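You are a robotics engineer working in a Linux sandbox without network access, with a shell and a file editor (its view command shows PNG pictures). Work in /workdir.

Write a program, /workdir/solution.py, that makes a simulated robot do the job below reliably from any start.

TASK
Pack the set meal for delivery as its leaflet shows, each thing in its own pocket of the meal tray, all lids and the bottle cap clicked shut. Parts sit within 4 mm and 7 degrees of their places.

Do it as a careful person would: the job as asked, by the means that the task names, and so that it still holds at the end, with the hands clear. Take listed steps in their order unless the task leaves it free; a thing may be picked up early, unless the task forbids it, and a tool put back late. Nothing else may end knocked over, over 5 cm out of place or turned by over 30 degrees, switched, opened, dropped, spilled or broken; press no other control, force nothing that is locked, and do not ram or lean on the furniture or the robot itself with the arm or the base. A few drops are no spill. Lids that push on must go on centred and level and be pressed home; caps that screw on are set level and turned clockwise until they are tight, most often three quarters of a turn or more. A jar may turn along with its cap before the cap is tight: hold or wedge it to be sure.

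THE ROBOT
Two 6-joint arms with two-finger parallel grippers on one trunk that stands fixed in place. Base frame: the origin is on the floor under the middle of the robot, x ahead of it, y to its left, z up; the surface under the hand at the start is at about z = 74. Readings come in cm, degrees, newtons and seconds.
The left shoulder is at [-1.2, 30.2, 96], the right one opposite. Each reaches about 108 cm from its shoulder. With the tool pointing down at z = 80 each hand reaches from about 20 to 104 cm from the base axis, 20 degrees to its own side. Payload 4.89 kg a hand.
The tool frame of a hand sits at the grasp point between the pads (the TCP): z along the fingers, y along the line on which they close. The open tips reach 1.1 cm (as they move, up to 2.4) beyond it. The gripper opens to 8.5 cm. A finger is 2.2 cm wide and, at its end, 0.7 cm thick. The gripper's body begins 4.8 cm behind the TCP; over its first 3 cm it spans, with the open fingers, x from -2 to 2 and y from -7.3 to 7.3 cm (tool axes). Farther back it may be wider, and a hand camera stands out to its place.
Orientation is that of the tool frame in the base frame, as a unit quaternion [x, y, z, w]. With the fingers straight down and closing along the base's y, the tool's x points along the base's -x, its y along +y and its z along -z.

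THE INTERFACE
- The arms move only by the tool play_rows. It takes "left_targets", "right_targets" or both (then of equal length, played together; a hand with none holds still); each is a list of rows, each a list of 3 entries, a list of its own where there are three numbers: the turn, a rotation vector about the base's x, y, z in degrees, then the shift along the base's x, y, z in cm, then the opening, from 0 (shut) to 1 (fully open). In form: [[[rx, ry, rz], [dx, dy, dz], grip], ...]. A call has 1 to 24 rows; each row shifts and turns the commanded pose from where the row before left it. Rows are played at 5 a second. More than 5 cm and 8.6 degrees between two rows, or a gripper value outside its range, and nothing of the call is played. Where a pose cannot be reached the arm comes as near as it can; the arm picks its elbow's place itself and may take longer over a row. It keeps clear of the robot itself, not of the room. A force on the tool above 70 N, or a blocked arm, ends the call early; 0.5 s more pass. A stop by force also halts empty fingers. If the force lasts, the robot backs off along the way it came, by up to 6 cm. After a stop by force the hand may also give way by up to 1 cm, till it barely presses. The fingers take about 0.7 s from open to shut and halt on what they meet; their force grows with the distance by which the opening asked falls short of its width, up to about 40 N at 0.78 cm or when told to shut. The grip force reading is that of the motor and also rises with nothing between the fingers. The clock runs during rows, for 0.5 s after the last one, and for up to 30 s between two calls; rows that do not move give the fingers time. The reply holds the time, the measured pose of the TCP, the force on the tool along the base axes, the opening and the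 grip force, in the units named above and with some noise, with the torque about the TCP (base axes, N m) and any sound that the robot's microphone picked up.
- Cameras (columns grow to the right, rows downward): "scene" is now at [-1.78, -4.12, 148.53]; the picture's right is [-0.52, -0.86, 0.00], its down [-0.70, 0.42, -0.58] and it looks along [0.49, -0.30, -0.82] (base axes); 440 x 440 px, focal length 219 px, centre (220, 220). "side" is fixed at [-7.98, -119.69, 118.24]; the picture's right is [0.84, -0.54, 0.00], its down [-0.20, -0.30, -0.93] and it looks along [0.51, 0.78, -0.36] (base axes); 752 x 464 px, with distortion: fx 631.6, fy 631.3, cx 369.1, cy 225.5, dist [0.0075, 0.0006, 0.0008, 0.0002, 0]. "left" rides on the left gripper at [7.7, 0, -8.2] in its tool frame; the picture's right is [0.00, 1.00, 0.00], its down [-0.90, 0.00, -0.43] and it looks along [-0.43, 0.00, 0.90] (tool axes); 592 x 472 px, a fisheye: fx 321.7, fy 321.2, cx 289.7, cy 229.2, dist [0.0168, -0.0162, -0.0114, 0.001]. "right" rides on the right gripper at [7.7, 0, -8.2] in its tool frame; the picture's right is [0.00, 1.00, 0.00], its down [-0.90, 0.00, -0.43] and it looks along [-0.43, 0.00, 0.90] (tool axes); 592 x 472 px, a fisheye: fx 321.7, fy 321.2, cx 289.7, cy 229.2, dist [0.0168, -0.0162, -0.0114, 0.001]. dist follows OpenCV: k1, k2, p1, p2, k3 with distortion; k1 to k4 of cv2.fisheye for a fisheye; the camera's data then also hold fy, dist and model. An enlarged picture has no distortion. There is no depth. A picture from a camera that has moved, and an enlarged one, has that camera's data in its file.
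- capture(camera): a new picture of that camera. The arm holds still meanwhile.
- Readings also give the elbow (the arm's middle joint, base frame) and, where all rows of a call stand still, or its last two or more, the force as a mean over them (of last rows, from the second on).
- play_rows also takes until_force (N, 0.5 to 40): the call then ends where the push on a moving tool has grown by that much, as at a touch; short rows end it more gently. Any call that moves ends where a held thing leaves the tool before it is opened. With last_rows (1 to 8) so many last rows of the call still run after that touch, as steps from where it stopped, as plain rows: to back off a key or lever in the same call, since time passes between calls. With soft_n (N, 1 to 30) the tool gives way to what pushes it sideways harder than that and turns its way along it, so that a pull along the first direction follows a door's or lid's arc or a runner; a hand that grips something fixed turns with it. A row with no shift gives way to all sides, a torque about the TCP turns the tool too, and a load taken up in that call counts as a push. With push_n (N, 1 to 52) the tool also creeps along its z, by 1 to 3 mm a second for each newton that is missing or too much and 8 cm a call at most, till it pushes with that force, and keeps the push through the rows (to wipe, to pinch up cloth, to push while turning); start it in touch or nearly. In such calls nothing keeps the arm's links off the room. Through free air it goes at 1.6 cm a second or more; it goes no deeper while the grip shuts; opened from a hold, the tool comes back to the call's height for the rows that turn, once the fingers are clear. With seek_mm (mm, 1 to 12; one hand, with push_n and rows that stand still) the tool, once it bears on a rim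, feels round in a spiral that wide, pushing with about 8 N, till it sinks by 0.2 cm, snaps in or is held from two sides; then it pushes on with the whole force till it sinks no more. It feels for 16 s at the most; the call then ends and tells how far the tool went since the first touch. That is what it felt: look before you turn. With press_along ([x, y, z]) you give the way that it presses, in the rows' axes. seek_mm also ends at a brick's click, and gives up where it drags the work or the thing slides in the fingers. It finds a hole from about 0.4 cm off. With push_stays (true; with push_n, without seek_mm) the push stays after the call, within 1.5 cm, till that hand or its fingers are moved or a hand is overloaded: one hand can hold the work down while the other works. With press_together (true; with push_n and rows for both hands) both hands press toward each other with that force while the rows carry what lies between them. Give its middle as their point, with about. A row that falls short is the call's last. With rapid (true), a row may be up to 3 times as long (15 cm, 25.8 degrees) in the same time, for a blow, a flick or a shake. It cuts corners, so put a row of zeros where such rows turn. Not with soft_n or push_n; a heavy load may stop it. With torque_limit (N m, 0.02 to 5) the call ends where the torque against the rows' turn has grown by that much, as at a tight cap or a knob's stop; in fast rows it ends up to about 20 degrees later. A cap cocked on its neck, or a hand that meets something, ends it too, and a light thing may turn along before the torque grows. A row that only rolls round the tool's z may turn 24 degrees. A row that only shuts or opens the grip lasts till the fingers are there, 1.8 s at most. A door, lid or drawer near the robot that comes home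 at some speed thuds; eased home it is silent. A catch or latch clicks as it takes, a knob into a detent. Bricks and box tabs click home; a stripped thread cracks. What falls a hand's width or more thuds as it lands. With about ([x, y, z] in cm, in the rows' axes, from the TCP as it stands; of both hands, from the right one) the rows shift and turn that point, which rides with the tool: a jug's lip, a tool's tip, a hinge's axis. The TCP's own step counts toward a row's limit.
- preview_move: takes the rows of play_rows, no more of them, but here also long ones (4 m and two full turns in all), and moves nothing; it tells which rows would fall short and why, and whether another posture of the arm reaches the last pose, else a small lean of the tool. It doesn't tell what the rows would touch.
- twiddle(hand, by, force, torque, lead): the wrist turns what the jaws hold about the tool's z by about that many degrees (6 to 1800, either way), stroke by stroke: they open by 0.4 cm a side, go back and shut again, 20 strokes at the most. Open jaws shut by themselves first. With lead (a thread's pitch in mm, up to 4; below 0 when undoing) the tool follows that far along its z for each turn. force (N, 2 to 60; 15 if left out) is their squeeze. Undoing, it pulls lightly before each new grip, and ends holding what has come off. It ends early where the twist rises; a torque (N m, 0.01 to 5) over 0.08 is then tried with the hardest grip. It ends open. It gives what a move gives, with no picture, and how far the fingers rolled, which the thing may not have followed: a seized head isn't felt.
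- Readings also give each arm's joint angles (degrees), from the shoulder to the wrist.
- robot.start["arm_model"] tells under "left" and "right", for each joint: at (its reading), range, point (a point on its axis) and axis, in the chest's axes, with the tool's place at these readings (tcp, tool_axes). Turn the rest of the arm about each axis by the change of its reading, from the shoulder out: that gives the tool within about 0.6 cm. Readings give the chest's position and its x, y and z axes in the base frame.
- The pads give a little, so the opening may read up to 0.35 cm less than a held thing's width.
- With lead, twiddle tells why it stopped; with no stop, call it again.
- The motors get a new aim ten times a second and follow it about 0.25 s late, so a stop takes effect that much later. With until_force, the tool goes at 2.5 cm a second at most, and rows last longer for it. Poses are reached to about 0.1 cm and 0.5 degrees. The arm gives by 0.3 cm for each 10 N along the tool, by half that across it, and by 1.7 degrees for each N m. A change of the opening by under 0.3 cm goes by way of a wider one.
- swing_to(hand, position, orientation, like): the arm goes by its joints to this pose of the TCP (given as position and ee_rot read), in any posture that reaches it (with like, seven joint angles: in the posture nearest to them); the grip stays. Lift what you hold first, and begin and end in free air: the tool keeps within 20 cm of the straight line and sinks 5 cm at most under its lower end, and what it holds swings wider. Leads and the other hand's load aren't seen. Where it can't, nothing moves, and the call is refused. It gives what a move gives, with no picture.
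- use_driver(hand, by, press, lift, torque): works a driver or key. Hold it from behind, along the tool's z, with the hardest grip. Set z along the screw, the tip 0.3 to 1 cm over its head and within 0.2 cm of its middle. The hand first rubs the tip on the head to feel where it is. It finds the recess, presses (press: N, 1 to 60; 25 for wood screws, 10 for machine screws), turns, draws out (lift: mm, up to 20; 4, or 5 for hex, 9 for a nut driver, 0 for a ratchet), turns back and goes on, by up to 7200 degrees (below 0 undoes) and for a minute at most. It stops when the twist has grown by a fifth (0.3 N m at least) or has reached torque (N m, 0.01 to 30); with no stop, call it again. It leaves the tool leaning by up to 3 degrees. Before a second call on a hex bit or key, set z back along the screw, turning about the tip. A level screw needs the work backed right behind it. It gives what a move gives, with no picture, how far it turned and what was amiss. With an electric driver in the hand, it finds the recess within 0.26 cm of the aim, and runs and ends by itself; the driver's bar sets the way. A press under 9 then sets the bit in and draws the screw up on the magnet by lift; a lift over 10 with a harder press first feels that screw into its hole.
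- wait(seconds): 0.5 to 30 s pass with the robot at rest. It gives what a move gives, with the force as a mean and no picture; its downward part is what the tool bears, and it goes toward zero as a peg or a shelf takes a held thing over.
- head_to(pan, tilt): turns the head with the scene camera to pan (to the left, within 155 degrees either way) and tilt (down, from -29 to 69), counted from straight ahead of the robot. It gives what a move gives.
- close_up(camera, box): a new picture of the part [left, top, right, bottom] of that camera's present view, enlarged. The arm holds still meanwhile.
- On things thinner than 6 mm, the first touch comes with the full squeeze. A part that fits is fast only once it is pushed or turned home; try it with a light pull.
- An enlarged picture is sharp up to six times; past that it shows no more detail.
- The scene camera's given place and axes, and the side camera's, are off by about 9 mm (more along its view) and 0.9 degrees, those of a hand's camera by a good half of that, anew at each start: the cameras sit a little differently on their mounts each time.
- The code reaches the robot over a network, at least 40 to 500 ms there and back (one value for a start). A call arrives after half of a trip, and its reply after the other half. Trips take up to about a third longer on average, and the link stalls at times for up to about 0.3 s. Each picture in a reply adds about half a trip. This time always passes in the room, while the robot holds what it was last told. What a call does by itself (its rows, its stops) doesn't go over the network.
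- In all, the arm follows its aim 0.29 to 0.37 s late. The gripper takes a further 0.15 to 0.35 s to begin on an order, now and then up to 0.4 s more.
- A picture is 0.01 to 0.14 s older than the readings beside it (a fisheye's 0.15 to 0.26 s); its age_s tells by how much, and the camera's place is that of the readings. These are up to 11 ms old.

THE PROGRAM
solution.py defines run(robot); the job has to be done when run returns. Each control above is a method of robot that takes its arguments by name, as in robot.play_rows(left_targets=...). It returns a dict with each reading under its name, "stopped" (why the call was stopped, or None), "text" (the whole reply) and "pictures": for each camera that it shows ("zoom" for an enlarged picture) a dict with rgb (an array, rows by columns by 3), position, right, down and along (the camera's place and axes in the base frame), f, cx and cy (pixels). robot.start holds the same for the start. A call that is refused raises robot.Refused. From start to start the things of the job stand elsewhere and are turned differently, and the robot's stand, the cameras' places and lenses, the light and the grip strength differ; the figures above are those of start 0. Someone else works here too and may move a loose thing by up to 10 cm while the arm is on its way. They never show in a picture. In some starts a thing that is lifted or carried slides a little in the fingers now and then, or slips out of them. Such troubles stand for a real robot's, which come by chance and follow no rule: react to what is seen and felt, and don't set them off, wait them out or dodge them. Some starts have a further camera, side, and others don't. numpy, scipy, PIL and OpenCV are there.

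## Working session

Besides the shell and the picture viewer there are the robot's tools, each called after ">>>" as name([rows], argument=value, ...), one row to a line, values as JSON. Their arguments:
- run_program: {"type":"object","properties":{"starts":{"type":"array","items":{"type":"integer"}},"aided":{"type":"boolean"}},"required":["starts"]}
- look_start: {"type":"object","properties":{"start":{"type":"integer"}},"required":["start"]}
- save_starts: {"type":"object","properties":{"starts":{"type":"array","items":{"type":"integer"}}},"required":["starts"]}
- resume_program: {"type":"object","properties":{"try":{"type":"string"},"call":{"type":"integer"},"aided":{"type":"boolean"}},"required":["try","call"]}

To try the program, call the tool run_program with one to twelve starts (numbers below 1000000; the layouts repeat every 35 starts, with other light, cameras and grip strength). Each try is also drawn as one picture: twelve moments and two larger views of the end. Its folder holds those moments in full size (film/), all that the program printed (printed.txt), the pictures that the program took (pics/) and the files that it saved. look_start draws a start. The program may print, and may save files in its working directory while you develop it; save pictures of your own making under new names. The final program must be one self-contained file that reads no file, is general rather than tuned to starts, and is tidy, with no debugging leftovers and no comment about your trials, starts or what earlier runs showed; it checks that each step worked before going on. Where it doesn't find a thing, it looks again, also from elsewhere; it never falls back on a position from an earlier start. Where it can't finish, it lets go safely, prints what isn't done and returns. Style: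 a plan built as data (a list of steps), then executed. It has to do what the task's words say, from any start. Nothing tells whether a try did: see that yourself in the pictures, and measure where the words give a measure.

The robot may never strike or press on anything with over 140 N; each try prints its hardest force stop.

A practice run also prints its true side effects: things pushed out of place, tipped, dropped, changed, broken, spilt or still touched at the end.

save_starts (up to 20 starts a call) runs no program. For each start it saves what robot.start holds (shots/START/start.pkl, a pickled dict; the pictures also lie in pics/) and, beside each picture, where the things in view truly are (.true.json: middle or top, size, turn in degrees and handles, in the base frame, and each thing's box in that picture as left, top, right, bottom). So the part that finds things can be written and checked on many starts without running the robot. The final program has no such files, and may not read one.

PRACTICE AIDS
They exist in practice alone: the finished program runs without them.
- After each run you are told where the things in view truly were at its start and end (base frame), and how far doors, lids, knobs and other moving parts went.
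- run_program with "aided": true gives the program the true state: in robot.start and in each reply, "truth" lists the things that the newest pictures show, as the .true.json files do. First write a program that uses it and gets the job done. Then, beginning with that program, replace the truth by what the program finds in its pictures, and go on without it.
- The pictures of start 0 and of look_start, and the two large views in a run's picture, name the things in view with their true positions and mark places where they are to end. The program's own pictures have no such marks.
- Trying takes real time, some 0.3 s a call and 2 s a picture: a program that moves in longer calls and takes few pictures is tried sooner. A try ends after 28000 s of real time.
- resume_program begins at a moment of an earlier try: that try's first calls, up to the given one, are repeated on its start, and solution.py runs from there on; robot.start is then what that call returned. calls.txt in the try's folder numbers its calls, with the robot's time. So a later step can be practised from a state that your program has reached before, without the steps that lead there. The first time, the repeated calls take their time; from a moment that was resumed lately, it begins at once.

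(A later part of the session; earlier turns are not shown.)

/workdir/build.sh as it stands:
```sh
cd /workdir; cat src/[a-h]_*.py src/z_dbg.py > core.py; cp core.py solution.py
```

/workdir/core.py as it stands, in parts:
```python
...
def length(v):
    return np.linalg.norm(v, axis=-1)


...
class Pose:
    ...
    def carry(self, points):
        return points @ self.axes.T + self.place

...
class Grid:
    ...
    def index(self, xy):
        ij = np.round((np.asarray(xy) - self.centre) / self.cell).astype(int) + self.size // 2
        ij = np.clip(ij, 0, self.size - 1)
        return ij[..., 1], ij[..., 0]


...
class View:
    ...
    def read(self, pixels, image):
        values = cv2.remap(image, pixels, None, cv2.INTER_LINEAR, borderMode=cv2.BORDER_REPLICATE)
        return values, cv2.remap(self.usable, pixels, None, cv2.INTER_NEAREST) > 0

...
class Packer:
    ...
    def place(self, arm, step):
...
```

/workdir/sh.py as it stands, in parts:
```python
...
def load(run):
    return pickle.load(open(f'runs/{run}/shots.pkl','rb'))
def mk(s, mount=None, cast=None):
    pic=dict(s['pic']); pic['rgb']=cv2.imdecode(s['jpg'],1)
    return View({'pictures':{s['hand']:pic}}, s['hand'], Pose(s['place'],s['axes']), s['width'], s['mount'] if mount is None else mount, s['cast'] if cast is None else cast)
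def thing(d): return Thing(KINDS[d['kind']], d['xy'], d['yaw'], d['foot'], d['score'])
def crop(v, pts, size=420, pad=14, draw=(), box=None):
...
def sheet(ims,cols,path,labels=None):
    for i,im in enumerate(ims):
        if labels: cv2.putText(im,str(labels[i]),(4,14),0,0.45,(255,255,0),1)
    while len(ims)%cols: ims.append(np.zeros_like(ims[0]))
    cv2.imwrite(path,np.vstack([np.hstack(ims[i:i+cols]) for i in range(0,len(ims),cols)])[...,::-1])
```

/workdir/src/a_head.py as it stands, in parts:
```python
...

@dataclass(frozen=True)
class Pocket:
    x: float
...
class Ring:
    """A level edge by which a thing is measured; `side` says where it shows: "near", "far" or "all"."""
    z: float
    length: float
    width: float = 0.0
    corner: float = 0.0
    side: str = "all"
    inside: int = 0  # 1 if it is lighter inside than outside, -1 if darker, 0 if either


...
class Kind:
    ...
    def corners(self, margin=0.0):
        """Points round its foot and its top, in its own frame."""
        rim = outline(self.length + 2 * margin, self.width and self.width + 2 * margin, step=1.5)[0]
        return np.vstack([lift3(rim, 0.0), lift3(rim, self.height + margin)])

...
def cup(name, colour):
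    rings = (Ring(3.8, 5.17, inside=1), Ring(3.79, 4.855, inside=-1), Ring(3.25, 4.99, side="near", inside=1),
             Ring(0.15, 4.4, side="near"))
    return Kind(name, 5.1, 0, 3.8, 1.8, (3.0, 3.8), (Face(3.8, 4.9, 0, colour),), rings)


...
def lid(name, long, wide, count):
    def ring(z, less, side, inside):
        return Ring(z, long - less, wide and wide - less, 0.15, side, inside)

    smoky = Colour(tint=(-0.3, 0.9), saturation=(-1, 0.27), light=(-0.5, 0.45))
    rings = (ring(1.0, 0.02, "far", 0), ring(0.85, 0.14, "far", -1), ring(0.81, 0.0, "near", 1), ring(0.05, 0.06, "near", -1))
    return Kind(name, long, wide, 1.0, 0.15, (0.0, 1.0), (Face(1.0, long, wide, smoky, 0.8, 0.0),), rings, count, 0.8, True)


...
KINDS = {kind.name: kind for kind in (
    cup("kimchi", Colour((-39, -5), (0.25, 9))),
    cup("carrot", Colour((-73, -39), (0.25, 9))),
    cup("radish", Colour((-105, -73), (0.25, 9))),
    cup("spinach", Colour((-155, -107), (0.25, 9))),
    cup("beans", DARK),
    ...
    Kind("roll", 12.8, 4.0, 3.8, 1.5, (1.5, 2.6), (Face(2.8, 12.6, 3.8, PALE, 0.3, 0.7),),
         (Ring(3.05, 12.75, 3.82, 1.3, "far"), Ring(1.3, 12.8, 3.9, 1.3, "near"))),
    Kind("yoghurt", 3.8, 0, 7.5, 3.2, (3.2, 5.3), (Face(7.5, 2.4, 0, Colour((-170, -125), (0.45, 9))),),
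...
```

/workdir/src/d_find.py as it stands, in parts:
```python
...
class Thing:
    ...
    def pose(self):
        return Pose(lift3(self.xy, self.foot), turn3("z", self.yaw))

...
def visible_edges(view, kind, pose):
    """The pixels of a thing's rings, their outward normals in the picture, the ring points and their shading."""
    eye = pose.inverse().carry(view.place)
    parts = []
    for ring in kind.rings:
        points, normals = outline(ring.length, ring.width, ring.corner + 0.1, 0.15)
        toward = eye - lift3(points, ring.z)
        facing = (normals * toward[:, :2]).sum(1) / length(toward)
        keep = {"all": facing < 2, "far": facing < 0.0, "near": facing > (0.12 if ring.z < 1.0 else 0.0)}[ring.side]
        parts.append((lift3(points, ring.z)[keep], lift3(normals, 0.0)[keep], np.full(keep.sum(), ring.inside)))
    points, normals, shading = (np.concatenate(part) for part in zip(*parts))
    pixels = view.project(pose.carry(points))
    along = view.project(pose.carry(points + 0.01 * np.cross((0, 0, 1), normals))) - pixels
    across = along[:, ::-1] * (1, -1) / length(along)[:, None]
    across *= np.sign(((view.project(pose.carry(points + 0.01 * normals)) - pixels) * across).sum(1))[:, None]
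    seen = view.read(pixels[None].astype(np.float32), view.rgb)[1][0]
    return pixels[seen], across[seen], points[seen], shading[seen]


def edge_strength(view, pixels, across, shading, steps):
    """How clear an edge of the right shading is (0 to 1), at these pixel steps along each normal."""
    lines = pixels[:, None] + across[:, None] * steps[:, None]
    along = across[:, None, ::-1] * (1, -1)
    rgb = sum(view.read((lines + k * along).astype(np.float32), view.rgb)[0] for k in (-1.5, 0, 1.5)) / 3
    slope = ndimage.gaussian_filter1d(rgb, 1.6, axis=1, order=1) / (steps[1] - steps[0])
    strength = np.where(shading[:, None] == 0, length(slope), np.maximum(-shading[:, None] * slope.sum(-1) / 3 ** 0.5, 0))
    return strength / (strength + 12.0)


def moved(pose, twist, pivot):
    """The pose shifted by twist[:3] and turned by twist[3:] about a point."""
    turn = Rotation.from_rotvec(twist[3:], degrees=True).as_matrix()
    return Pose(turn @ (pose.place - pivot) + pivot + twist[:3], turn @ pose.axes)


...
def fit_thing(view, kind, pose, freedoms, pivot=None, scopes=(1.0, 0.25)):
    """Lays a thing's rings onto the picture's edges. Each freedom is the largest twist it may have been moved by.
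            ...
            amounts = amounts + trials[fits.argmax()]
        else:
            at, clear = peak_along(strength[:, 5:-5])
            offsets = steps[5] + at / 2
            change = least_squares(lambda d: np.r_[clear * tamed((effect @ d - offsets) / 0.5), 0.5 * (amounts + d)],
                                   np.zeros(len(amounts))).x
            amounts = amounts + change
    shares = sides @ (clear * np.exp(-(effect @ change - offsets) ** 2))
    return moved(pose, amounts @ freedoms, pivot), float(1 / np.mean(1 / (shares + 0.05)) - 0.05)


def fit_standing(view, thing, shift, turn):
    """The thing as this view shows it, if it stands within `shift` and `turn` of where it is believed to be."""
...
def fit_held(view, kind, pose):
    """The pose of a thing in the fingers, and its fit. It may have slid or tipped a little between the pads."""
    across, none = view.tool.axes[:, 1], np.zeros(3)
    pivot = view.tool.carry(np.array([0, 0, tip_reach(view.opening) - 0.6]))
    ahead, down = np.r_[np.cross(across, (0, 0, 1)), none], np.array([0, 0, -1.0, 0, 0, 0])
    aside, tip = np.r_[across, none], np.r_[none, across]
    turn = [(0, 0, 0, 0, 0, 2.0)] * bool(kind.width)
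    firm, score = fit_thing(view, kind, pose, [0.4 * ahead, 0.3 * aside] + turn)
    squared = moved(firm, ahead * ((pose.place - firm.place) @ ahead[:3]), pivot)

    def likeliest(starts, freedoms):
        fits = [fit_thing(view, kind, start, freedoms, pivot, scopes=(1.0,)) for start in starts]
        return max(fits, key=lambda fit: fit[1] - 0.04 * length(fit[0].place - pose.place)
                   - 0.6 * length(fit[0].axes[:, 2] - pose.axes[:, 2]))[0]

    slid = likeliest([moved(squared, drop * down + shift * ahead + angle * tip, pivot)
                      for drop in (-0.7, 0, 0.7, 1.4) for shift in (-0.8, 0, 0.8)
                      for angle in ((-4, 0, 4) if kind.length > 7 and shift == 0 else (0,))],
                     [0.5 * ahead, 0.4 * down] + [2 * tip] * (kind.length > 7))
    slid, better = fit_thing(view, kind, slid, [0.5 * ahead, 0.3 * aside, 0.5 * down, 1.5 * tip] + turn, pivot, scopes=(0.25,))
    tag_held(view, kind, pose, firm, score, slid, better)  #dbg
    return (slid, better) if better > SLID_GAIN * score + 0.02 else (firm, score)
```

View /tmp/a.png

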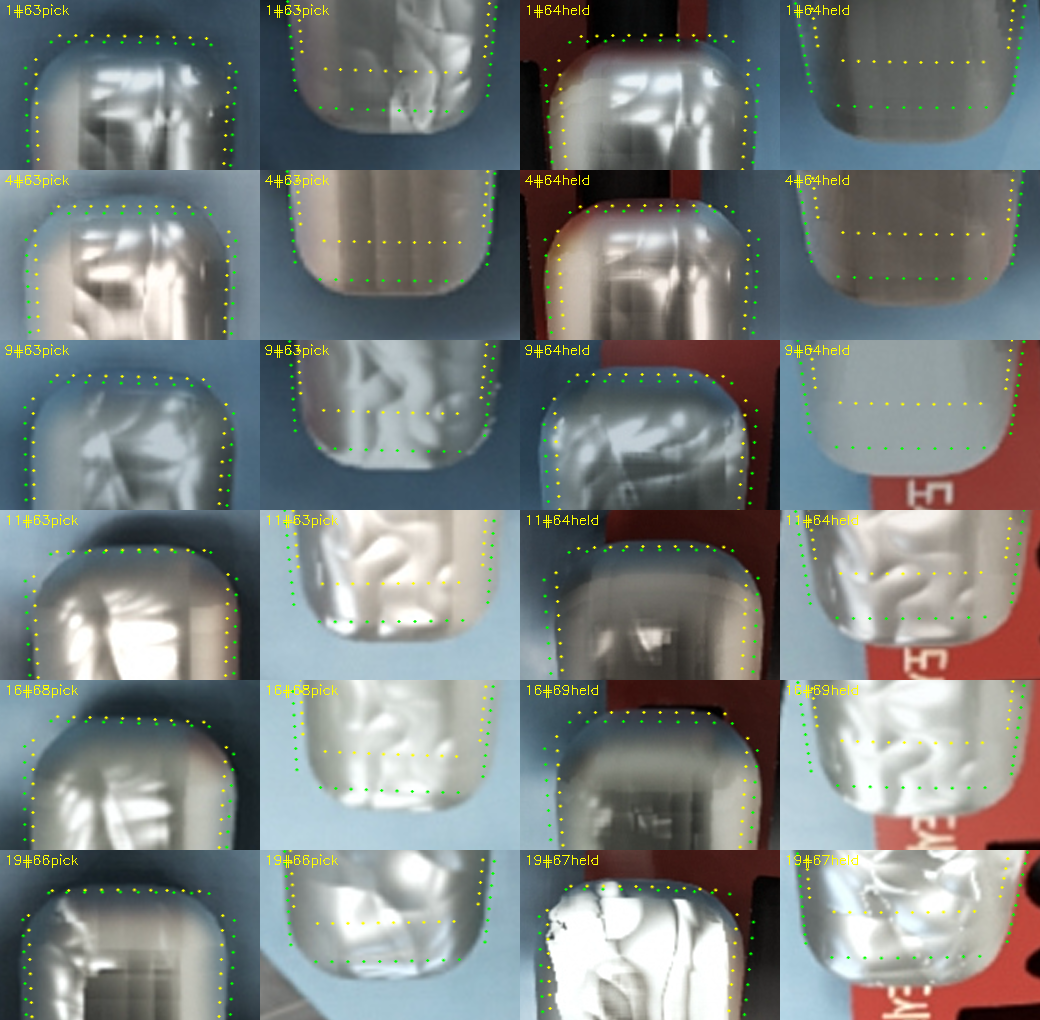

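```bash
cd /workdir; python - <<'E'
p='src/a_head.py'; s=open(p).read()
s=s.replace('''(Ring(3.05, 12.75, 3.82, 1.3, "far"), Ring(1.3, 12.8, 3.9, 1.3, "near"))''','''(Ring(3.05, 12.75, 3.82, 1.1, "far"),)''')
open(p,'w').write(s)
p='src/d_find.py'; s=open(p).read()
s=s.replace('''"near": facing > (0.12 if ring.z < 1.0 else 0.0)}''','''"near": facing > 0.12}''')
a=s.index('    squared = moved(firm'); b=s.index('    tag_held')
s=s[:a]+'''
    def likeliest(starts, freedoms):
        fits = [fit_thing(view, kind, start, freedoms, pivot, scopes=(1.0,)) for start in starts]
        return max(fits, key=lambda fit: fit[1] - 0.04 * length(fit[0].place - pose.place)
                   - 0.6 * length(fit[0].axes[:, 2] - pose.axes[:, 2]))[0]

    slid = likeliest([moved(pose, drop * down + shift * ahead, pivot) for drop in (-0.7, 0, 0.7, 1.4) for shift in (-0.8, 0, 0.8)],
                     [0.5 * ahead, 0.4 * down, 0.25 * aside])
    if kind.length > 7:
        slid = likeliest([moved(slid, angle * tip, pivot) for angle in range(-6, 7, 2)], [0.4 * ahead, 0.3 * down] + turn)
    slid, better = fit_thing(view, kind, slid, [0.5 * ahead, 0.3 * aside, 0.5 * down, 1.5 * tip] + turn, pivot, scopes=())
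'''+s[b:]
open(p,'w').write(s)
E
sh build.sh
OPENBLAS_NUM_THREADS=1 python t_held.py > /tmp/o2 & OPENBLAS_NUM_THREADS=1 python - <<'E'
from sh import *
ims=[]
for run,i in (('014_start19',75),('014_start11',75),('014_start19',76),('014_start11',76),('014_start16',91),('014_start4',72)):
    s=load(run)['shots'][i]; v=mk(s); t=s['tags'][0]; k=KINDS['seaweed']
    p=Pose(*t[3]) if t[0]=='held' else thing(t[2]).pose
    q,sc=fit_thing(v,k,p,[(.3,0,0,0,0,0),(0,.3,0,0,0,0),(0,0,0,0,0,2)]); print(run,i,sc)
    ims.append(crop(v,q.carry(k.corners()),(400,400),pad=8,draw=[(q.carry(visible_edges(v,k,q)[2]),(255,255,0))]))
sheet(ims,3,'/tmp/a.png')
E
wait; cat /tmp/o2 | cut -c1-190
```

```text
014_start19 75 0.18556729700197538
014_start11 75 0.7186783387221575
014_start19 76 0.6652679937123162
014_start11 76 0.6872916921334585
014_start16 91 0.6458355691122232
014_start4 72 0.5488705043481809
012_start1 58 tub lid  [-0.32  0.11  0.   -0.    0.   -0.43] 0.4 slid [-0.33  0.11  0.05 -0.    0.03 -0.41] 0.43 w 5.87  truth None
012_start1 64 roll  [-0.13  0.04 -0.   -0.    0.    0.03] 0.18 slid [-0.37  0.01  0.15  0.   -0.13 -0.07] 0.52 w 4.01 SLID truth [ 0.3  -0.    0.08]
012_start13 53 tub lid  [-0.12  0.09  0.    0.   -0.    0.07] 0.3 slid [-0.1   0.11 -0.05 -0.    0.05 -0.02] 0.34 w 5.89  truth None
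012_start13 59 roll  [ 0.44  0.12  0.    0.    0.   -0.25] 0.47 slid [ 0.25  0.11  0.11  0.01 -0.13 -0.33] 0.73 w 4.0 SLID truth [ 0.11 -0.02 -0.03]
014_start4 52 rice  [ 0.08  0.14  0.   -0.   -0.   -0.2 ] 0.27 slid [ 0.19 -0.02 -0.6   0.   -0.75 -0.08] 0.72 w 5.2 SLID truth [ 0.08 -0.   -0.53]
014_start4 58 tub lid  [ 0.02 -0.03  0.   -0.14  0.    0.95] 0.09 slid [-0.6   0.18  0.78 -0.07  1.7   0.56] 0.17 w 5.87 SLID truth None
014_start4 61 tub lid  [ 0.49  0.04  0.07  0.09 -0.   -0.62] 0.45 slid [ 0.27  0.02  0.1   0.03  1.92 -0.19] 0.61 w 5.88 SLID truth None
014_start4 76 cap  [-0.06 -0.17  0.    0.    0.    0.  ] 0.3 slid [ 0.09 -0.18 -0.2  -0.   -0.55 -0.  ] 0.37 w 1.77 SLID truth None
014_start4 80 cutlery  [-0.06 -0.01 -0.   -0.    0.    0.2 ] 0.37 slid [ 0.   -0.04  0.25 -0.   -0.29  0.1 ] 0.72 w 2.41 SLID truth [-0.12 -0.05  0.32]
014_start11 61 tub lid  [-0.36  0.15 -0.09  0.03  0.   -0.1 ] 0.35 slid [-0.77  0.15 -0.21  0.03  0.42 -0.11] 0.41 w 5.93  truth None
014_start11 64 roll  [ 0.3   0.15  0.    0.   -0.   -0.37] 0.26 slid [-0.26  0.13  0.12 -0.02 -0.01 -0.43] 0.58 w 4.01 SLID truth [ 0.31 -0.01  0.  ]
014_start11 71 soy  [ 0.12 -0.01  0.    0.    0.    0.  ] 0.18 slid [-0.23  0.02  0.39  0.    0.08  0.  ] 0.48 w 2.35 SLID truth [0.02 0.02 0.32]
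014_start11 72 soy  [-0.14 -0.   -0.02  0.    0.    0.  ] 0.25 slid [ 0.13 -0.01 -0.11 -0.    2.28 -0.  ] 0.3 w 2.35 SLID truth [ 0.37  0.09 -0.12]
014_start11 79 cap  [-0.04  0.05 -0.    0.    0.    0.  ] 0.3 slid [ 0.04  0.05 -0.1   0.   -1.04  0.  ] 0.33 w 1.78  truth None
014_start11 82 cutlery  [-0.19  0.17 -0.08 -0.04  0.    0.1 ] 0.59 slid [-0.19  0.17 -0.22 -0.02 -0.27  0.05] 0.61 w 2.39  truth [-0.11  0.   -0.1 ]
014_start16 55 rice  [ 0.15  0.14 -0.    0.    0.    0.24] 0.4 slid [-0.72  0.13 -0.08 -0.    0.85 -0.19] 0.66 w 5.19 SLID truth [-0.74 -0.02  0.03]
014_start16 59 omelette  [-0.1  -0.06 -0.    0.    0.   -0.11] 0.09 slid [ 0.05  0.1  -0.48  0.   -0.33 -0.26] 0.61 w 5.21 SLID truth [ 0.12  0.02 -0.43]
014_start16 65 tub lid  [ 0.01  0.1   0.   -0.05 -0.    0.13] 0.16 slid [ 0.62  0.13  0.37  0.14  2.59 -0.34] 0.4 w 5.94 SLID truth None
014_start16 69 roll  [-0.16  0.19  0.   -0.    0.   -0.52] 0.2 slid [-1.37  0.15  0.29 -0.05 -3.3  -1.22] 0.51 w 3.97 SLID truth [ 0.14 -0.01 -0.03]
014_start16 82 seaweed  [ 0.24 -0.11  0.   -0.   -0.    0.33] 0.11 slid [ 0.02 -0.1   0.56  0.    0.11 -0.89] 0.49 w 2.21 SLID truth [0.08 0.04 0.54]
014_start16 84 seaweed  [-0.24 -0.   -0.    0.    0.   -0.91] 0.14 slid [-0.81  0.01 -0.21  0.    0.2  -2.31] 0.27 w 2.21 SLID truth [-3.07  0.11 -0.02]
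014_start16 85 seaweed  [ 0.33 -0.03 -0.01  0.01 -0.    0.32] 0.16 slid [ 0.85  0.01 -0.4   0.01 -0.04  0.27] 0.31 w 2.21 SLID truth [-1.47  0.12 -0.17]
014_start16 86 seaweed  [ 0.02  0.19  0.    0.    0.   -0.16] 0.6 slid [-0.19  0.15  0.3   0.01 -0.05 -0.21] 0.6 w 2.21  truth [-0.25  0.12  0.49]
014_start16 87 seaweed  [-0.37  0.07 -0.01  0.   -0.   -0.05] 0.57 slid [-0.27  0.06 -0.14  0.   -0.03 -0.01] 0.58 w 2.21  truth [-0.11  0.14 -0.02]
014_start16 88 seaweed  [ 0.13 -0.07  0.   -0.05  0.01  1.36] 0.64 slid [ 0.29 -0.09 -0.21 -0.05 -0.05  1.37] 0.65 w 2.21  truth [0.4  0.02 0.02]
014_start16 89 seaweed  [ 0.03  0.06  0.    0.04  0.   -1.17] 0.56 slid [ 0.39  0.01 -0.52  0.03 -0.06 -0.97] 0.59 w 2.21  truth [ 0.34  0.17 -0.1 ]
014_start16 90 seaweed  [ 0.09  0.05  0.    0.01  0.   -0.39] 0.58 slid [ 0.63 -0.02 -0.75  0.01 -0.03 -0.21] 0.62 w 2.21  truth [ 0.45  0.11 -0.05]
014_start19 67 roll  [-0.15 -0.14  0.    0.    0.    0.41] 0.56 slid [-0.44 -0.12  0.15 -0.    0.45 -0.11] 0.68 w 4.0 SLID truth [ 0.09 -0.01  0.01]
cup 28 x [0.01 0.04 0.05 0.05 0.05] z [0.02 0.06 0.08 0.08 0.08] score [0.36 0.36 0.37]
cup lid 28 x [0.02 0.04 0.04 0.05 0.05] z [0.03 0.06 0.06 0.06 0.07] score [0.42 0.42 0.43]
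tub 28 x [0.01 0.03 0.03 0.08 0.08] z [0.01 0.03 0.03 0.04 0.04] score [0.58 0.58 0.58]
tub lid 28 x [0.02 0.53 0.64 0.64 1.16] z [0.03 0.19 0.42 0.62 0.67] score [0.34 0.34 0.35]
roll 14 x [0.24 0.47 0.5  0.64 0.67] z [0.   0.   0.01 0.04 0.82] score [0.49 0.51 0.52]
yoghurt 12 x [0.01 0.02 0.02 0.03 0.03] z [0.03 0.03 0.03 0.04 0.04] score [0.65 0.65 0.69]
soy 18 x [0.04 0.06 0.06 0.12 0.13] z [0.05 0.07 0.07 0.07 0.15] score [0.29 0.3  0.42]
seaweed 28 x [0.03 0.22 0.4  0.43 0.5 ] z [0.03 0.43 0.57 0.69 0.69] score [0.31 0.31 0.37]
cap 12 x [0.02 0.07 0.07 0.07 0.08] z [0.02 0.08 0.09 0.1  0.1 ] score [0.33 0.33 0.37]
cutlery 14 x [0.   0.05 0.05 0.85 0.93] z [0.03 0.13 0.14 0.16 0.16] score [0.58 0.6  0.6 ]
0.4082944393157959
```

View /tmp/a.png

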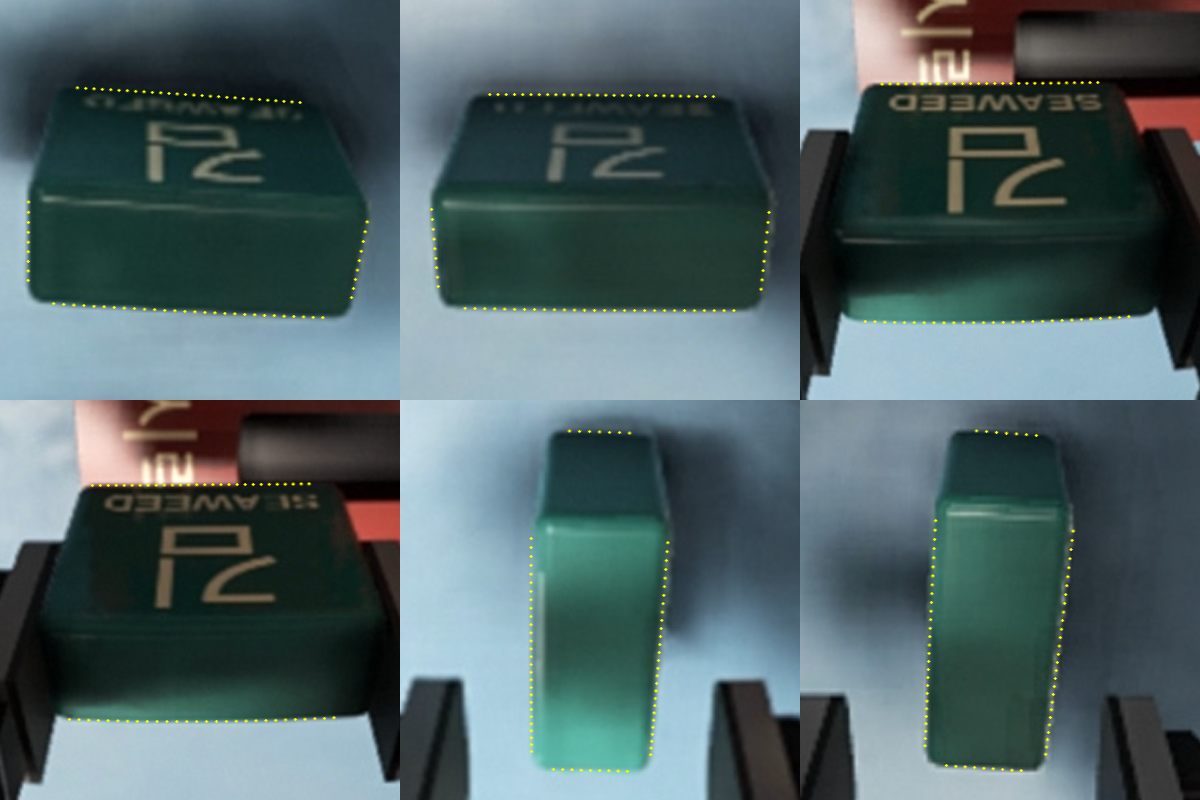

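```bash
cd /workdir; python - <<'E'
p='src/a_head.py'; s=open(p).read()
s=s.replace('''(Ring(3.05, 12.75, 3.82, 1.1, "far"),)''','''(Ring(3.05, 12.75, 3.82, 1.1, "far", GREYER),)''')
s=s.replace('''@dataclass(frozen=True)
class Ring:''','''ANY, LIGHTER, DARKER, GREYER = range(4)


@dataclass(frozen=True)
class Ring:''')
s=s.replace("    inside: int = 0  # 1 if it is lighter inside than outside, -1 if darker, 0 if either","    inside: int = ANY  # how it looks inside the ring, against outside")
s=s.replace("inside=1)","inside=LIGHTER)").replace("inside=-1)","inside=DARKER)")
s=s.replace('''(ring(1.0, 0.02, "far", 0), ring(0.85, 0.14, "far", -1), ring(0.81, 0.0, "near", 1), ring(0.05, 0.06, "near", -1))''','''(ring(1.0, 0.02, "far", ANY), ring(0.85, 0.14, "far", DARKER),
             ring(0.81, 0.0, "near", LIGHTER), ring(0.05, 0.06, "near", DARKER))''')
open(p,'w').write(s)
p='src/d_find.py'; s=open(p).read()
a=s.index('    slope = ndimage.gaussian_filter1d(rgb, 1.6'); b=s.index('def moved')
s=s[:a]+'''    slope = ndimage.gaussian_filter1d(np.sqrt(rgb + 10), 1.6, axis=1, order=1) / (steps[1] - steps[0])
    outward = slope.sum(-1) / 3 ** 0.5
    strength = np.choose(shading[:, None], [length(slope), -outward, outward, 5 * slope.std(-1)]).clip(0)
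    return strength / (strength + 0.55)


'''+s[b:]
s=s.replace("float(1 / np.mean(1 / (shares + 0.05)) - 0.05)","float(np.exp(np.log(shares + 0.01).mean()))")
a=s.index('    slid = likeliest([moved(pose, drop'); b=s.index('    slid, better = fit_thing')
s=s[:a]+'''    angles = range(-6, 7, 2) if kind.length > 7 else [0]
    twists = [drop * down + shift * ahead for drop in (-0.7, 0, 0.7, 1.4) for shift in (-0.8, 0, 0.8)]
    slid = likeliest([moved(pose, twist, pivot) for twist in twists + [angle * tip for angle in angles]],
                     [0.5 * ahead, 0.4 * down, 0.25 * aside])
    slid = likeliest([moved(slid, angle / 2 * tip, pivot) for angle in angles], [0.4 * ahead, 0.3 * down] + turn)
'''+s[b:]
open(p,'w').write(s)
E
sh build.sh
OPENBLAS_NUM_THREADS=1 python t_held.py > /tmp/o2 & OPENBLAS_NUM_THREADS=1 python t_bias.py;  OPENBLAS_NUM_THREADS=1 python - <<'E'
from sh import *
ims=[];lab=[]
for run,i in (('014_start4',58),('014_start11',61),('014_start16',65),('014_start16',66),('014_start9',58),('014_start11',59),('014_start11',60),('014_start19',62)):
    s=load(run)['shots'][i]; v=mk(s); t=s['tags'][0]; k=KINDS['tub lid']
    q=fit_held(v,k,Pose(*t[2]))[0] if t[0]=='held' else fit_standing(v,thing(t[1]),1.0,8).pose
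    ims.append(crop(v,q.carry(k.corners()),(380,520),pad=8,draw=[(q.carry(visible_edges(v,k,q)[2][::4]),(255,0,0))])); lab.append(f'{run}#{i}{t[0]}')
sheet(ims,4,'/tmp/a.png',lab)
E
wait; cat /tmp/o2 | grep -v "start16 8[4-9]\|start16 90" | cut -c1-190
```

```text
012_start1 75 cap 0.12455046111338246 [ 2.02 -0.04]
014_start11 59 tub lid 0.24988124157980302 [-0.02 -0.01]
014_start16 83 seaweed 0.2245684175602809 [ 2.22 -0.19]
014_start19 38 cup lid 0.28565337423263193 [-0.01 -0.  ]
014_start19 66 roll 0.22443536449984589 [-0.3   0.55]
cup 40 bias [0.03 0.01] [0.08 0.06] present [0.53 0.54 0.55 0.57] med 0.61 displaced [0.15 0.16 0.2  0.21 0.21]
cup lid 40 bias [ 0. -0.] [0.07 0.05] present [0.29 0.32 0.37 0.37] med 0.47 displaced [0.12 0.12 0.12 0.13 0.13]
tub 17 bias [ 0.03 -0.07] [0.08 0.11] present [0.53 0.54 0.56 0.56] med 0.65 displaced [0.32 0.33 0.35 0.42 0.49]
tub lid 15 bias   present [0.25 0.32 0.34 0.42] med 0.45 displaced [0.28 0.29 0.32 0.39 0.39]
roll 7 bias [-0.01 -0.04] [0.2  0.14] present [0.22 0.34 0.35 0.38] med 0.38 displaced [0.24 0.24 0.25 0.33 0.69]
yoghurt 8 bias [ 0.04 -0.01] [0.05 0.04] present [0.6  0.63 0.64 0.64] med 0.66 displaced [0.21 0.21 0.27 0.29 0.34]
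soy 6 bias [0.05 0.01] [0.05 0.05] present [0.45 0.51 0.51 0.53] med 0.52 displaced [0.15 0.16 0.17 0.19 0.19]
seaweed 8 bias [-0.11 -0.03] [0.3  0.08] present [0.22 0.43 0.5  0.6 ] med 0.61 displaced [0.28 0.28 0.29 0.4  0.55]
cap 7 bias   present [0.12 0.62 0.67 0.67] med 0.67 displaced [0.14 0.15 0.25 0.26 0.27]
cutlery 7 bias [-0.06 -0.02] [0.09 0.07] present [0.66 0.72 0.72 0.74] med 0.74 displaced [0.6  0.6  0.62 0.64 0.64]
012_start1 58 tub lid  [-0.31  0.11  0.   -0.    0.   -0.45] 0.44 slid [-0.32  0.11  0.03 -0.01  0.14 -0.45] 0.45 w 5.87  truth None
012_start1 64 roll  [-0.16 -0.04 -0.    0.   -0.   -0.32] 0.45 slid [-0.43  0.    0.17  0.   -0.14 -0.16] 0.52 w 4.01  truth [ 0.3  -0.    0.08]
012_start13 53 tub lid  [-0.11  0.08  0.    0.   -0.    0.05] 0.32 slid [-0.09  0.1  -0.06 -0.    0.07 -0.04] 0.37 w 5.89  truth None
012_start13 59 roll  [ 0.01  0.09  0.    0.    0.   -0.25] 0.1 slid [-0.02  0.14  0.25  0.    0.35 -0.34] 0.52 w 4.0 SLID truth [ 0.11 -0.02 -0.03]
014_start4 52 rice  [ 0.08  0.14  0.   -0.    0.   -0.15] 0.4 slid [ 0.2  -0.02 -0.6   0.   -0.59 -0.05] 0.73 w 5.2 SLID truth [ 0.08 -0.   -0.53]
014_start4 61 tub lid  [ 0.49  0.03  0.07  0.07 -0.   -0.46] 0.47 slid [ 0.31  0.02  0.07  0.03  1.86 -0.19] 0.58 w 5.88 SLID truth None
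014_start4 64 roll  [-0.1   0.01  0.   -0.   -0.   -0.05] 0.39 slid [ 0.32 -0.    0.09  0.   -0.23 -0.25] 0.53 w 4.0 SLID truth [0.25 0.05 0.01]
014_start4 80 cutlery  [-0.06 -0.01 -0.   -0.    0.    0.22] 0.56 slid [-0.01 -0.04  0.2  -0.   -0.25  0.12] 0.76 w 2.41 SLID truth [-0.12 -0.05  0.32]
014_start9 64 roll  [ 0.05 -0.08  0.    0.    0.   -0.02] 0.27 slid [-0.18 -0.02  0.32 -0.   -2.2   0.42] 0.37 w 4.01 SLID truth [0.25 0.   0.03]
014_start11 61 tub lid  [-0.36  0.15 -0.09  0.05  0.   -0.19] 0.36 slid [-0.34  0.15 -0.12  0.03  0.59 -0.11] 0.37 w 5.93  truth None
014_start11 64 roll  [ 0.05  0.18  0.   -0.    0.    0.61] 0.22 slid [-0.18  0.16  0.22 -0.   -0.75 -0.21] 0.4 w 4.01 SLID truth [ 0.31 -0.01  0.  ]
014_start11 70 soy  [-0.15 -0.04  0.    0.    0.    0.  ] 0.49 slid [-0.26 -0.03  0.15  0.    0.12  0.  ] 0.6 w 2.35 SLID truth [-0.    0.01  0.  ]
014_start11 71 soy  [ 0.06 -0.04  0.    0.    0.    0.  ] 0.18 slid [-0.26  0.02  0.45  0.    0.15  0.  ] 0.57 w 2.35 SLID truth [0.02 0.02 0.32]
014_start11 72 soy  [-0.12 -0.   -0.02  0.    0.    0.  ] 0.29 slid [ 0.27 -0.   -0.06  0.    4.28 -0.  ] 0.36 w 2.35 SLID truth [ 0.37  0.09 -0.12]
014_start11 82 cutlery  [-0.19  0.17 -0.07 -0.03  0.    0.08] 0.62 slid [-0.21  0.17 -0.24 -0.    0.06  0.01] 0.67 w 2.39  truth [-0.11  0.   -0.1 ]
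014_start16 55 rice  [ 0.16  0.14 -0.    0.    0.    0.28] 0.4 slid [-0.73  0.13 -0.08 -0.    0.71 -0.16] 0.61 w 5.19 SLID truth [-0.74 -0.02  0.03]
014_start16 59 omelette  [-0.1   0.26 -0.    0.    0.   -0.58] 0.15 slid [ 0.05  0.1  -0.47  0.   -0.32 -0.22] 0.63 w 5.21 SLID truth [ 0.12  0.02 -0.43]
014_start16 69 roll  [-0.06  0.27  0.    0.   -0.    1.3 ] 0.23 slid [-0.95  0.2   0.25  0.   -0.21 -0.37] 0.42 w 3.97 SLID truth [ 0.14 -0.01 -0.03]
014_start16 82 seaweed  [ 0.24 -0.12  0.   -0.   -0.    0.4 ] 0.2 slid [ 0.   -0.09  0.58  0.    0.18 -0.63] 0.55 w 2.21 SLID truth [0.08 0.04 0.54]
014_start19 67 roll  [-0.17 -0.13  0.    0.    0.    0.44] 0.33 slid [-0.82 -0.06  0.24  0.    2.03 -0.21] 0.51 w 4.0 SLID truth [ 0.09 -0.01  0.01]
cup 28 x [0.02 0.05 0.05 0.05 0.05] z [0.02 0.05 0.07 0.07 0.08] score [0.42 0.42 0.44]
cup lid 28 x [0.01 0.03 0.04 0.04 0.04] z [0.03 0.06 0.07 0.07 0.07] score [0.44 0.44 0.44]
tub 28 x [0.01 0.02 0.02 0.04 0.05] z [0.01 0.03 0.03 0.03 0.03] score [0.6 0.6 0.6]
tub lid 28 x [0.01 0.41 0.62 0.86 1.24] z [0.04 0.2  0.31 0.5  0.79] score [0.35 0.36 0.36]
roll 14 x [0.45 0.65 0.66 0.66 1.  ] z [0.01 0.07 0.17 0.17 0.62] score [0.39 0.4  0.4 ]
yoghurt 12 x [0.01 0.01 0.01 0.03 0.03] z [0.05 0.05 0.05 0.06 0.06] score [0.67 0.67 0.68]
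soy 18 x [0.06 0.09 0.11 0.17 0.42] z [0.04 0.1  0.15 0.22 0.23] score [0.32 0.38 0.5 ]
seaweed 28 x [0.08 0.43 0.5  0.5  1.45] z [0.05 0.44 0.44 0.57 1.  ] score [0.2  0.32 0.35]
cap 12 x [0.09 0.1  0.17 0.17 0.31] z [0.1  0.16 0.2  0.2  0.37] score [0.44 0.44 0.46]
cutlery 14 x [0.02 0.02 0.64 0.89 1.09] z [0.03 0.13 0.16 0.21 0.21] score [0.6  0.6  0.62]
0.8304812908172607
```

View /tmp/a.png

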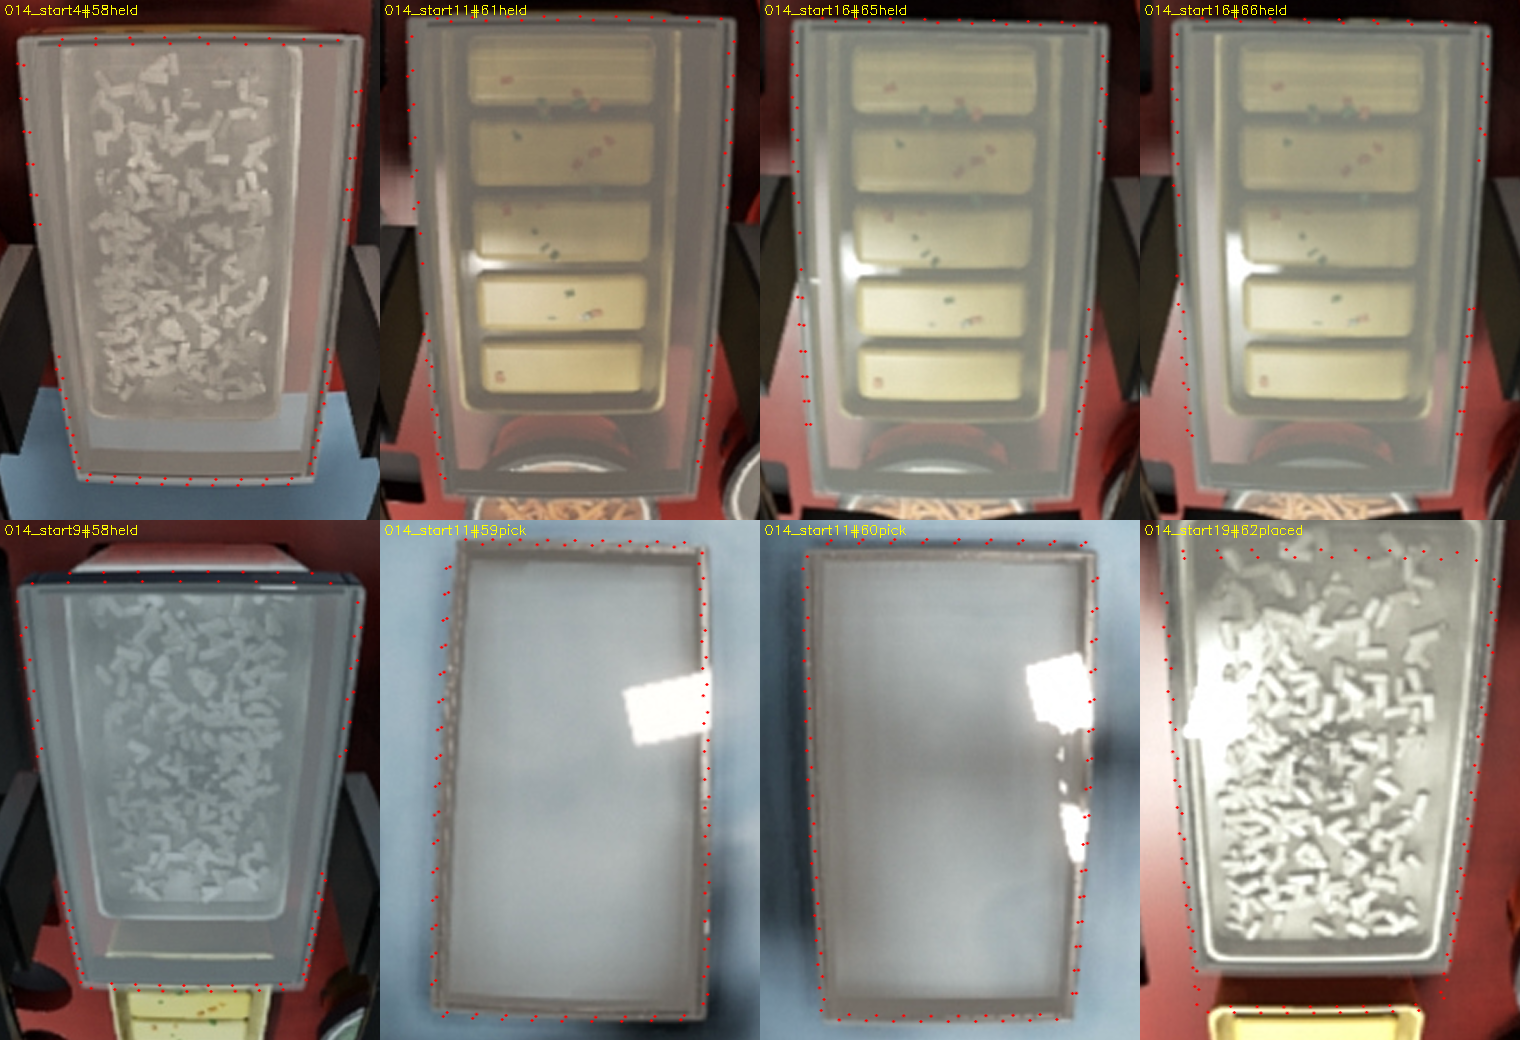

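```bash
cd /workdir; cat > t_z.py <<'E'
from sh import *
for run in sys.argv[1:]:
    S=load(run)['shots']; out=[]
    for i,s in enumerate(S):
        for t in s['tags']:
            if t[0]!='pick' or t[2]['score']<0.2 or t[2]['kind'] in('roll','soy','cap','seaweed'): continue
            v=mk(s); th=thing(t[2]); k=th.kind
            fr=[(.6,0,0,0,0,0),(0,.6,0,0,0,0),(0,0,.6,0,0,0)]
            p,sc=fit_thing(v,k,th.pose,fr)
            p,sc=fit_thing(v,k,p,fr+[(0,0,0,0,0,2)]*bool(k.width),scopes=())
            out.append('%s%d:%s L%.0f z%.2f %.2f>%.2f'%(s['hand'][0],i,k.name[:7],v.tool.lean,p.place[2]-74,fit_standing(v,th,0.3,2).score,sc))
    print(run,' | '.join(out))
E
OPENBLAS_NUM_THREADS=1 python t_z.py 014_start11 014_start16 014_start4 014_start19
```

```text
014_start11 l20:kimchi L0 z0.00 0.60>0.60 | r23:radish L0 z0.03 0.59>0.60 | r26:spinach L-0 z0.01 0.55>0.55 | r29:beans L0 z0.01 0.59>0.59 | l32:carrot L0 z0.00 0.60>0.60 | l35:cup lid L0 z0.10 0.38>0.40 | r38:cup lid L-0 z0.07 0.44>0.47 | r41:cup lid L0 z0.05 0.46>0.47 | r44:cup lid L0 z0.07 0.45>0.47 | l47:cup lid L-0 z0.09 0.40>0.43 | r50:rice L-0 z0.06 0.58>0.66 | r53:omelett L-0 z0.04 0.54>0.58 | r56:tub lid L0 z-0.02 0.48>0.48 | r59:tub lid L40 z-0.07 0.25>0.26 | r60:tub lid L15 z0.00 0.34>0.34 | l66:yoghurt L-0 z-0.12 0.64>0.65 | r81:cutlery L22 z-0.07 0.72>0.73
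014_start16 l20:kimchi L-0 z-0.04 0.57>0.57 | r23:radish L0 z-0.01 0.54>0.54 | l26:spinach L0 z-0.03 0.57>0.57 | l29:beans L0 z-0.00 0.58>0.58 | l32:carrot L-0 z-0.02 0.58>0.57 | l35:cup lid L0 z0.04 0.39>0.40 | l38:cup lid L0 z0.05 0.40>0.41 | l41:cup lid L-0 z0.05 0.37>0.38 | l44:cup lid L-0 z-0.40 0.32>0.38 | l47:cup lid L-0 z0.08 0.37>0.40 | r50:rice L-0 z0.03 0.58>0.59 | r54:rice L0 z0.04 0.42>0.58 | r58:omelett L-0 z0.02 0.56>0.57 | r61:tub lid L-0 z0.00 0.42>0.42 | r64:tub lid L22 z-0.02 0.32>0.38 | l71:yoghurt L0 z-0.15 0.63>0.68 | l75:yoghurt L0 z-0.14 0.64>0.68 | r97:cutlery L48 z0.24 0.74>0.76 | r101:cutlery L30 z0.29 0.66>0.68
014_start4 l21:kimchi L-0 z0.03 0.62>0.63 | l24:radish L-0 z0.02 0.60>0.60 | l27:spinach L8 z0.00 0.63>0.63 | r30:beans L-0 z-0.02 0.70>0.71 | l33:carrot L0 z0.02 0.60>0.60 | l36:cup lid L0 z0.04 0.52>0.54 | l39:cup lid L-0 z0.04 0.51>0.53 | l42:cup lid L8 z0.06 0.50>0.52 | l45:cup lid L15 z0.07 0.45>0.47 | l48:cup lid L-0 z0.03 0.52>0.54 | r51:rice L-0 z0.02 0.66>0.67 | r54:omelett L15 z0.02 0.77>0.78 | r57:tub lid L8 z0.02 0.56>0.56 | r60:tub lid L8 z0.04 0.45>0.45 | l66:yoghurt L0 z-0.02 0.73>0.74 | r78:cutlery L0 z0.03 0.75>0.73
014_start19 l20:kimchi L-0 z-0.03 0.67>0.68 | r23:radish L-0 z0.02 0.66>0.66 | r26:spinach L0 z-0.01 0.64>0.64 | r29:beans L-0 z0.04 0.60>0.63 | r32:carrot L0 z-0.00 0.67>0.67 | l35:cup lid L0 z0.03 0.41>0.42 | l38:cup lid L0 z-0.33 0.28>0.35 | l41:cup lid L0 z0.07 0.42>0.44 | r44:cup lid L0 z0.03 0.48>0.48 | l51:cup lid L-0 z0.06 0.45>0.46 | r54:rice L0 z-0.01 0.68>0.69 | r57:omelett L0 z0.01 0.61>0.61 | r60:tub lid L0 z-0.03 0.43>0.44 | r63:tub lid L-8 z-0.06 0.42>0.44 | l69:yoghurt L-0 z-0.02 0.73>0.73 | r81:cutlery L-22 z0.05 0.75>0.73
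```

```bash
cd /workdir; OPENBLAS_NUM_THREADS=1 python - <<'E'
from sh import *
ims=[]
for run,i in (('014_start11',61),('014_start4',64),('014_start16',95),('014_start16',102)):
    s=load(run)['shots'][i]; v=mk(s); im=v.picture['rgb'].copy()
    cs,_=cv2.findContours(v.usable,cv2.RETR_LIST,cv2.CHAIN_APPROX_NONE); im=(np.clip((im/255.)**0.7,0,1)*255).astype(np.uint8); cv2.drawContours(im,cs,-1,(0,255,0),1); ims.append(im[130:,60:530])
sheet(ims,2,'/tmp/a.png')
E
```

```text
(no output)
```

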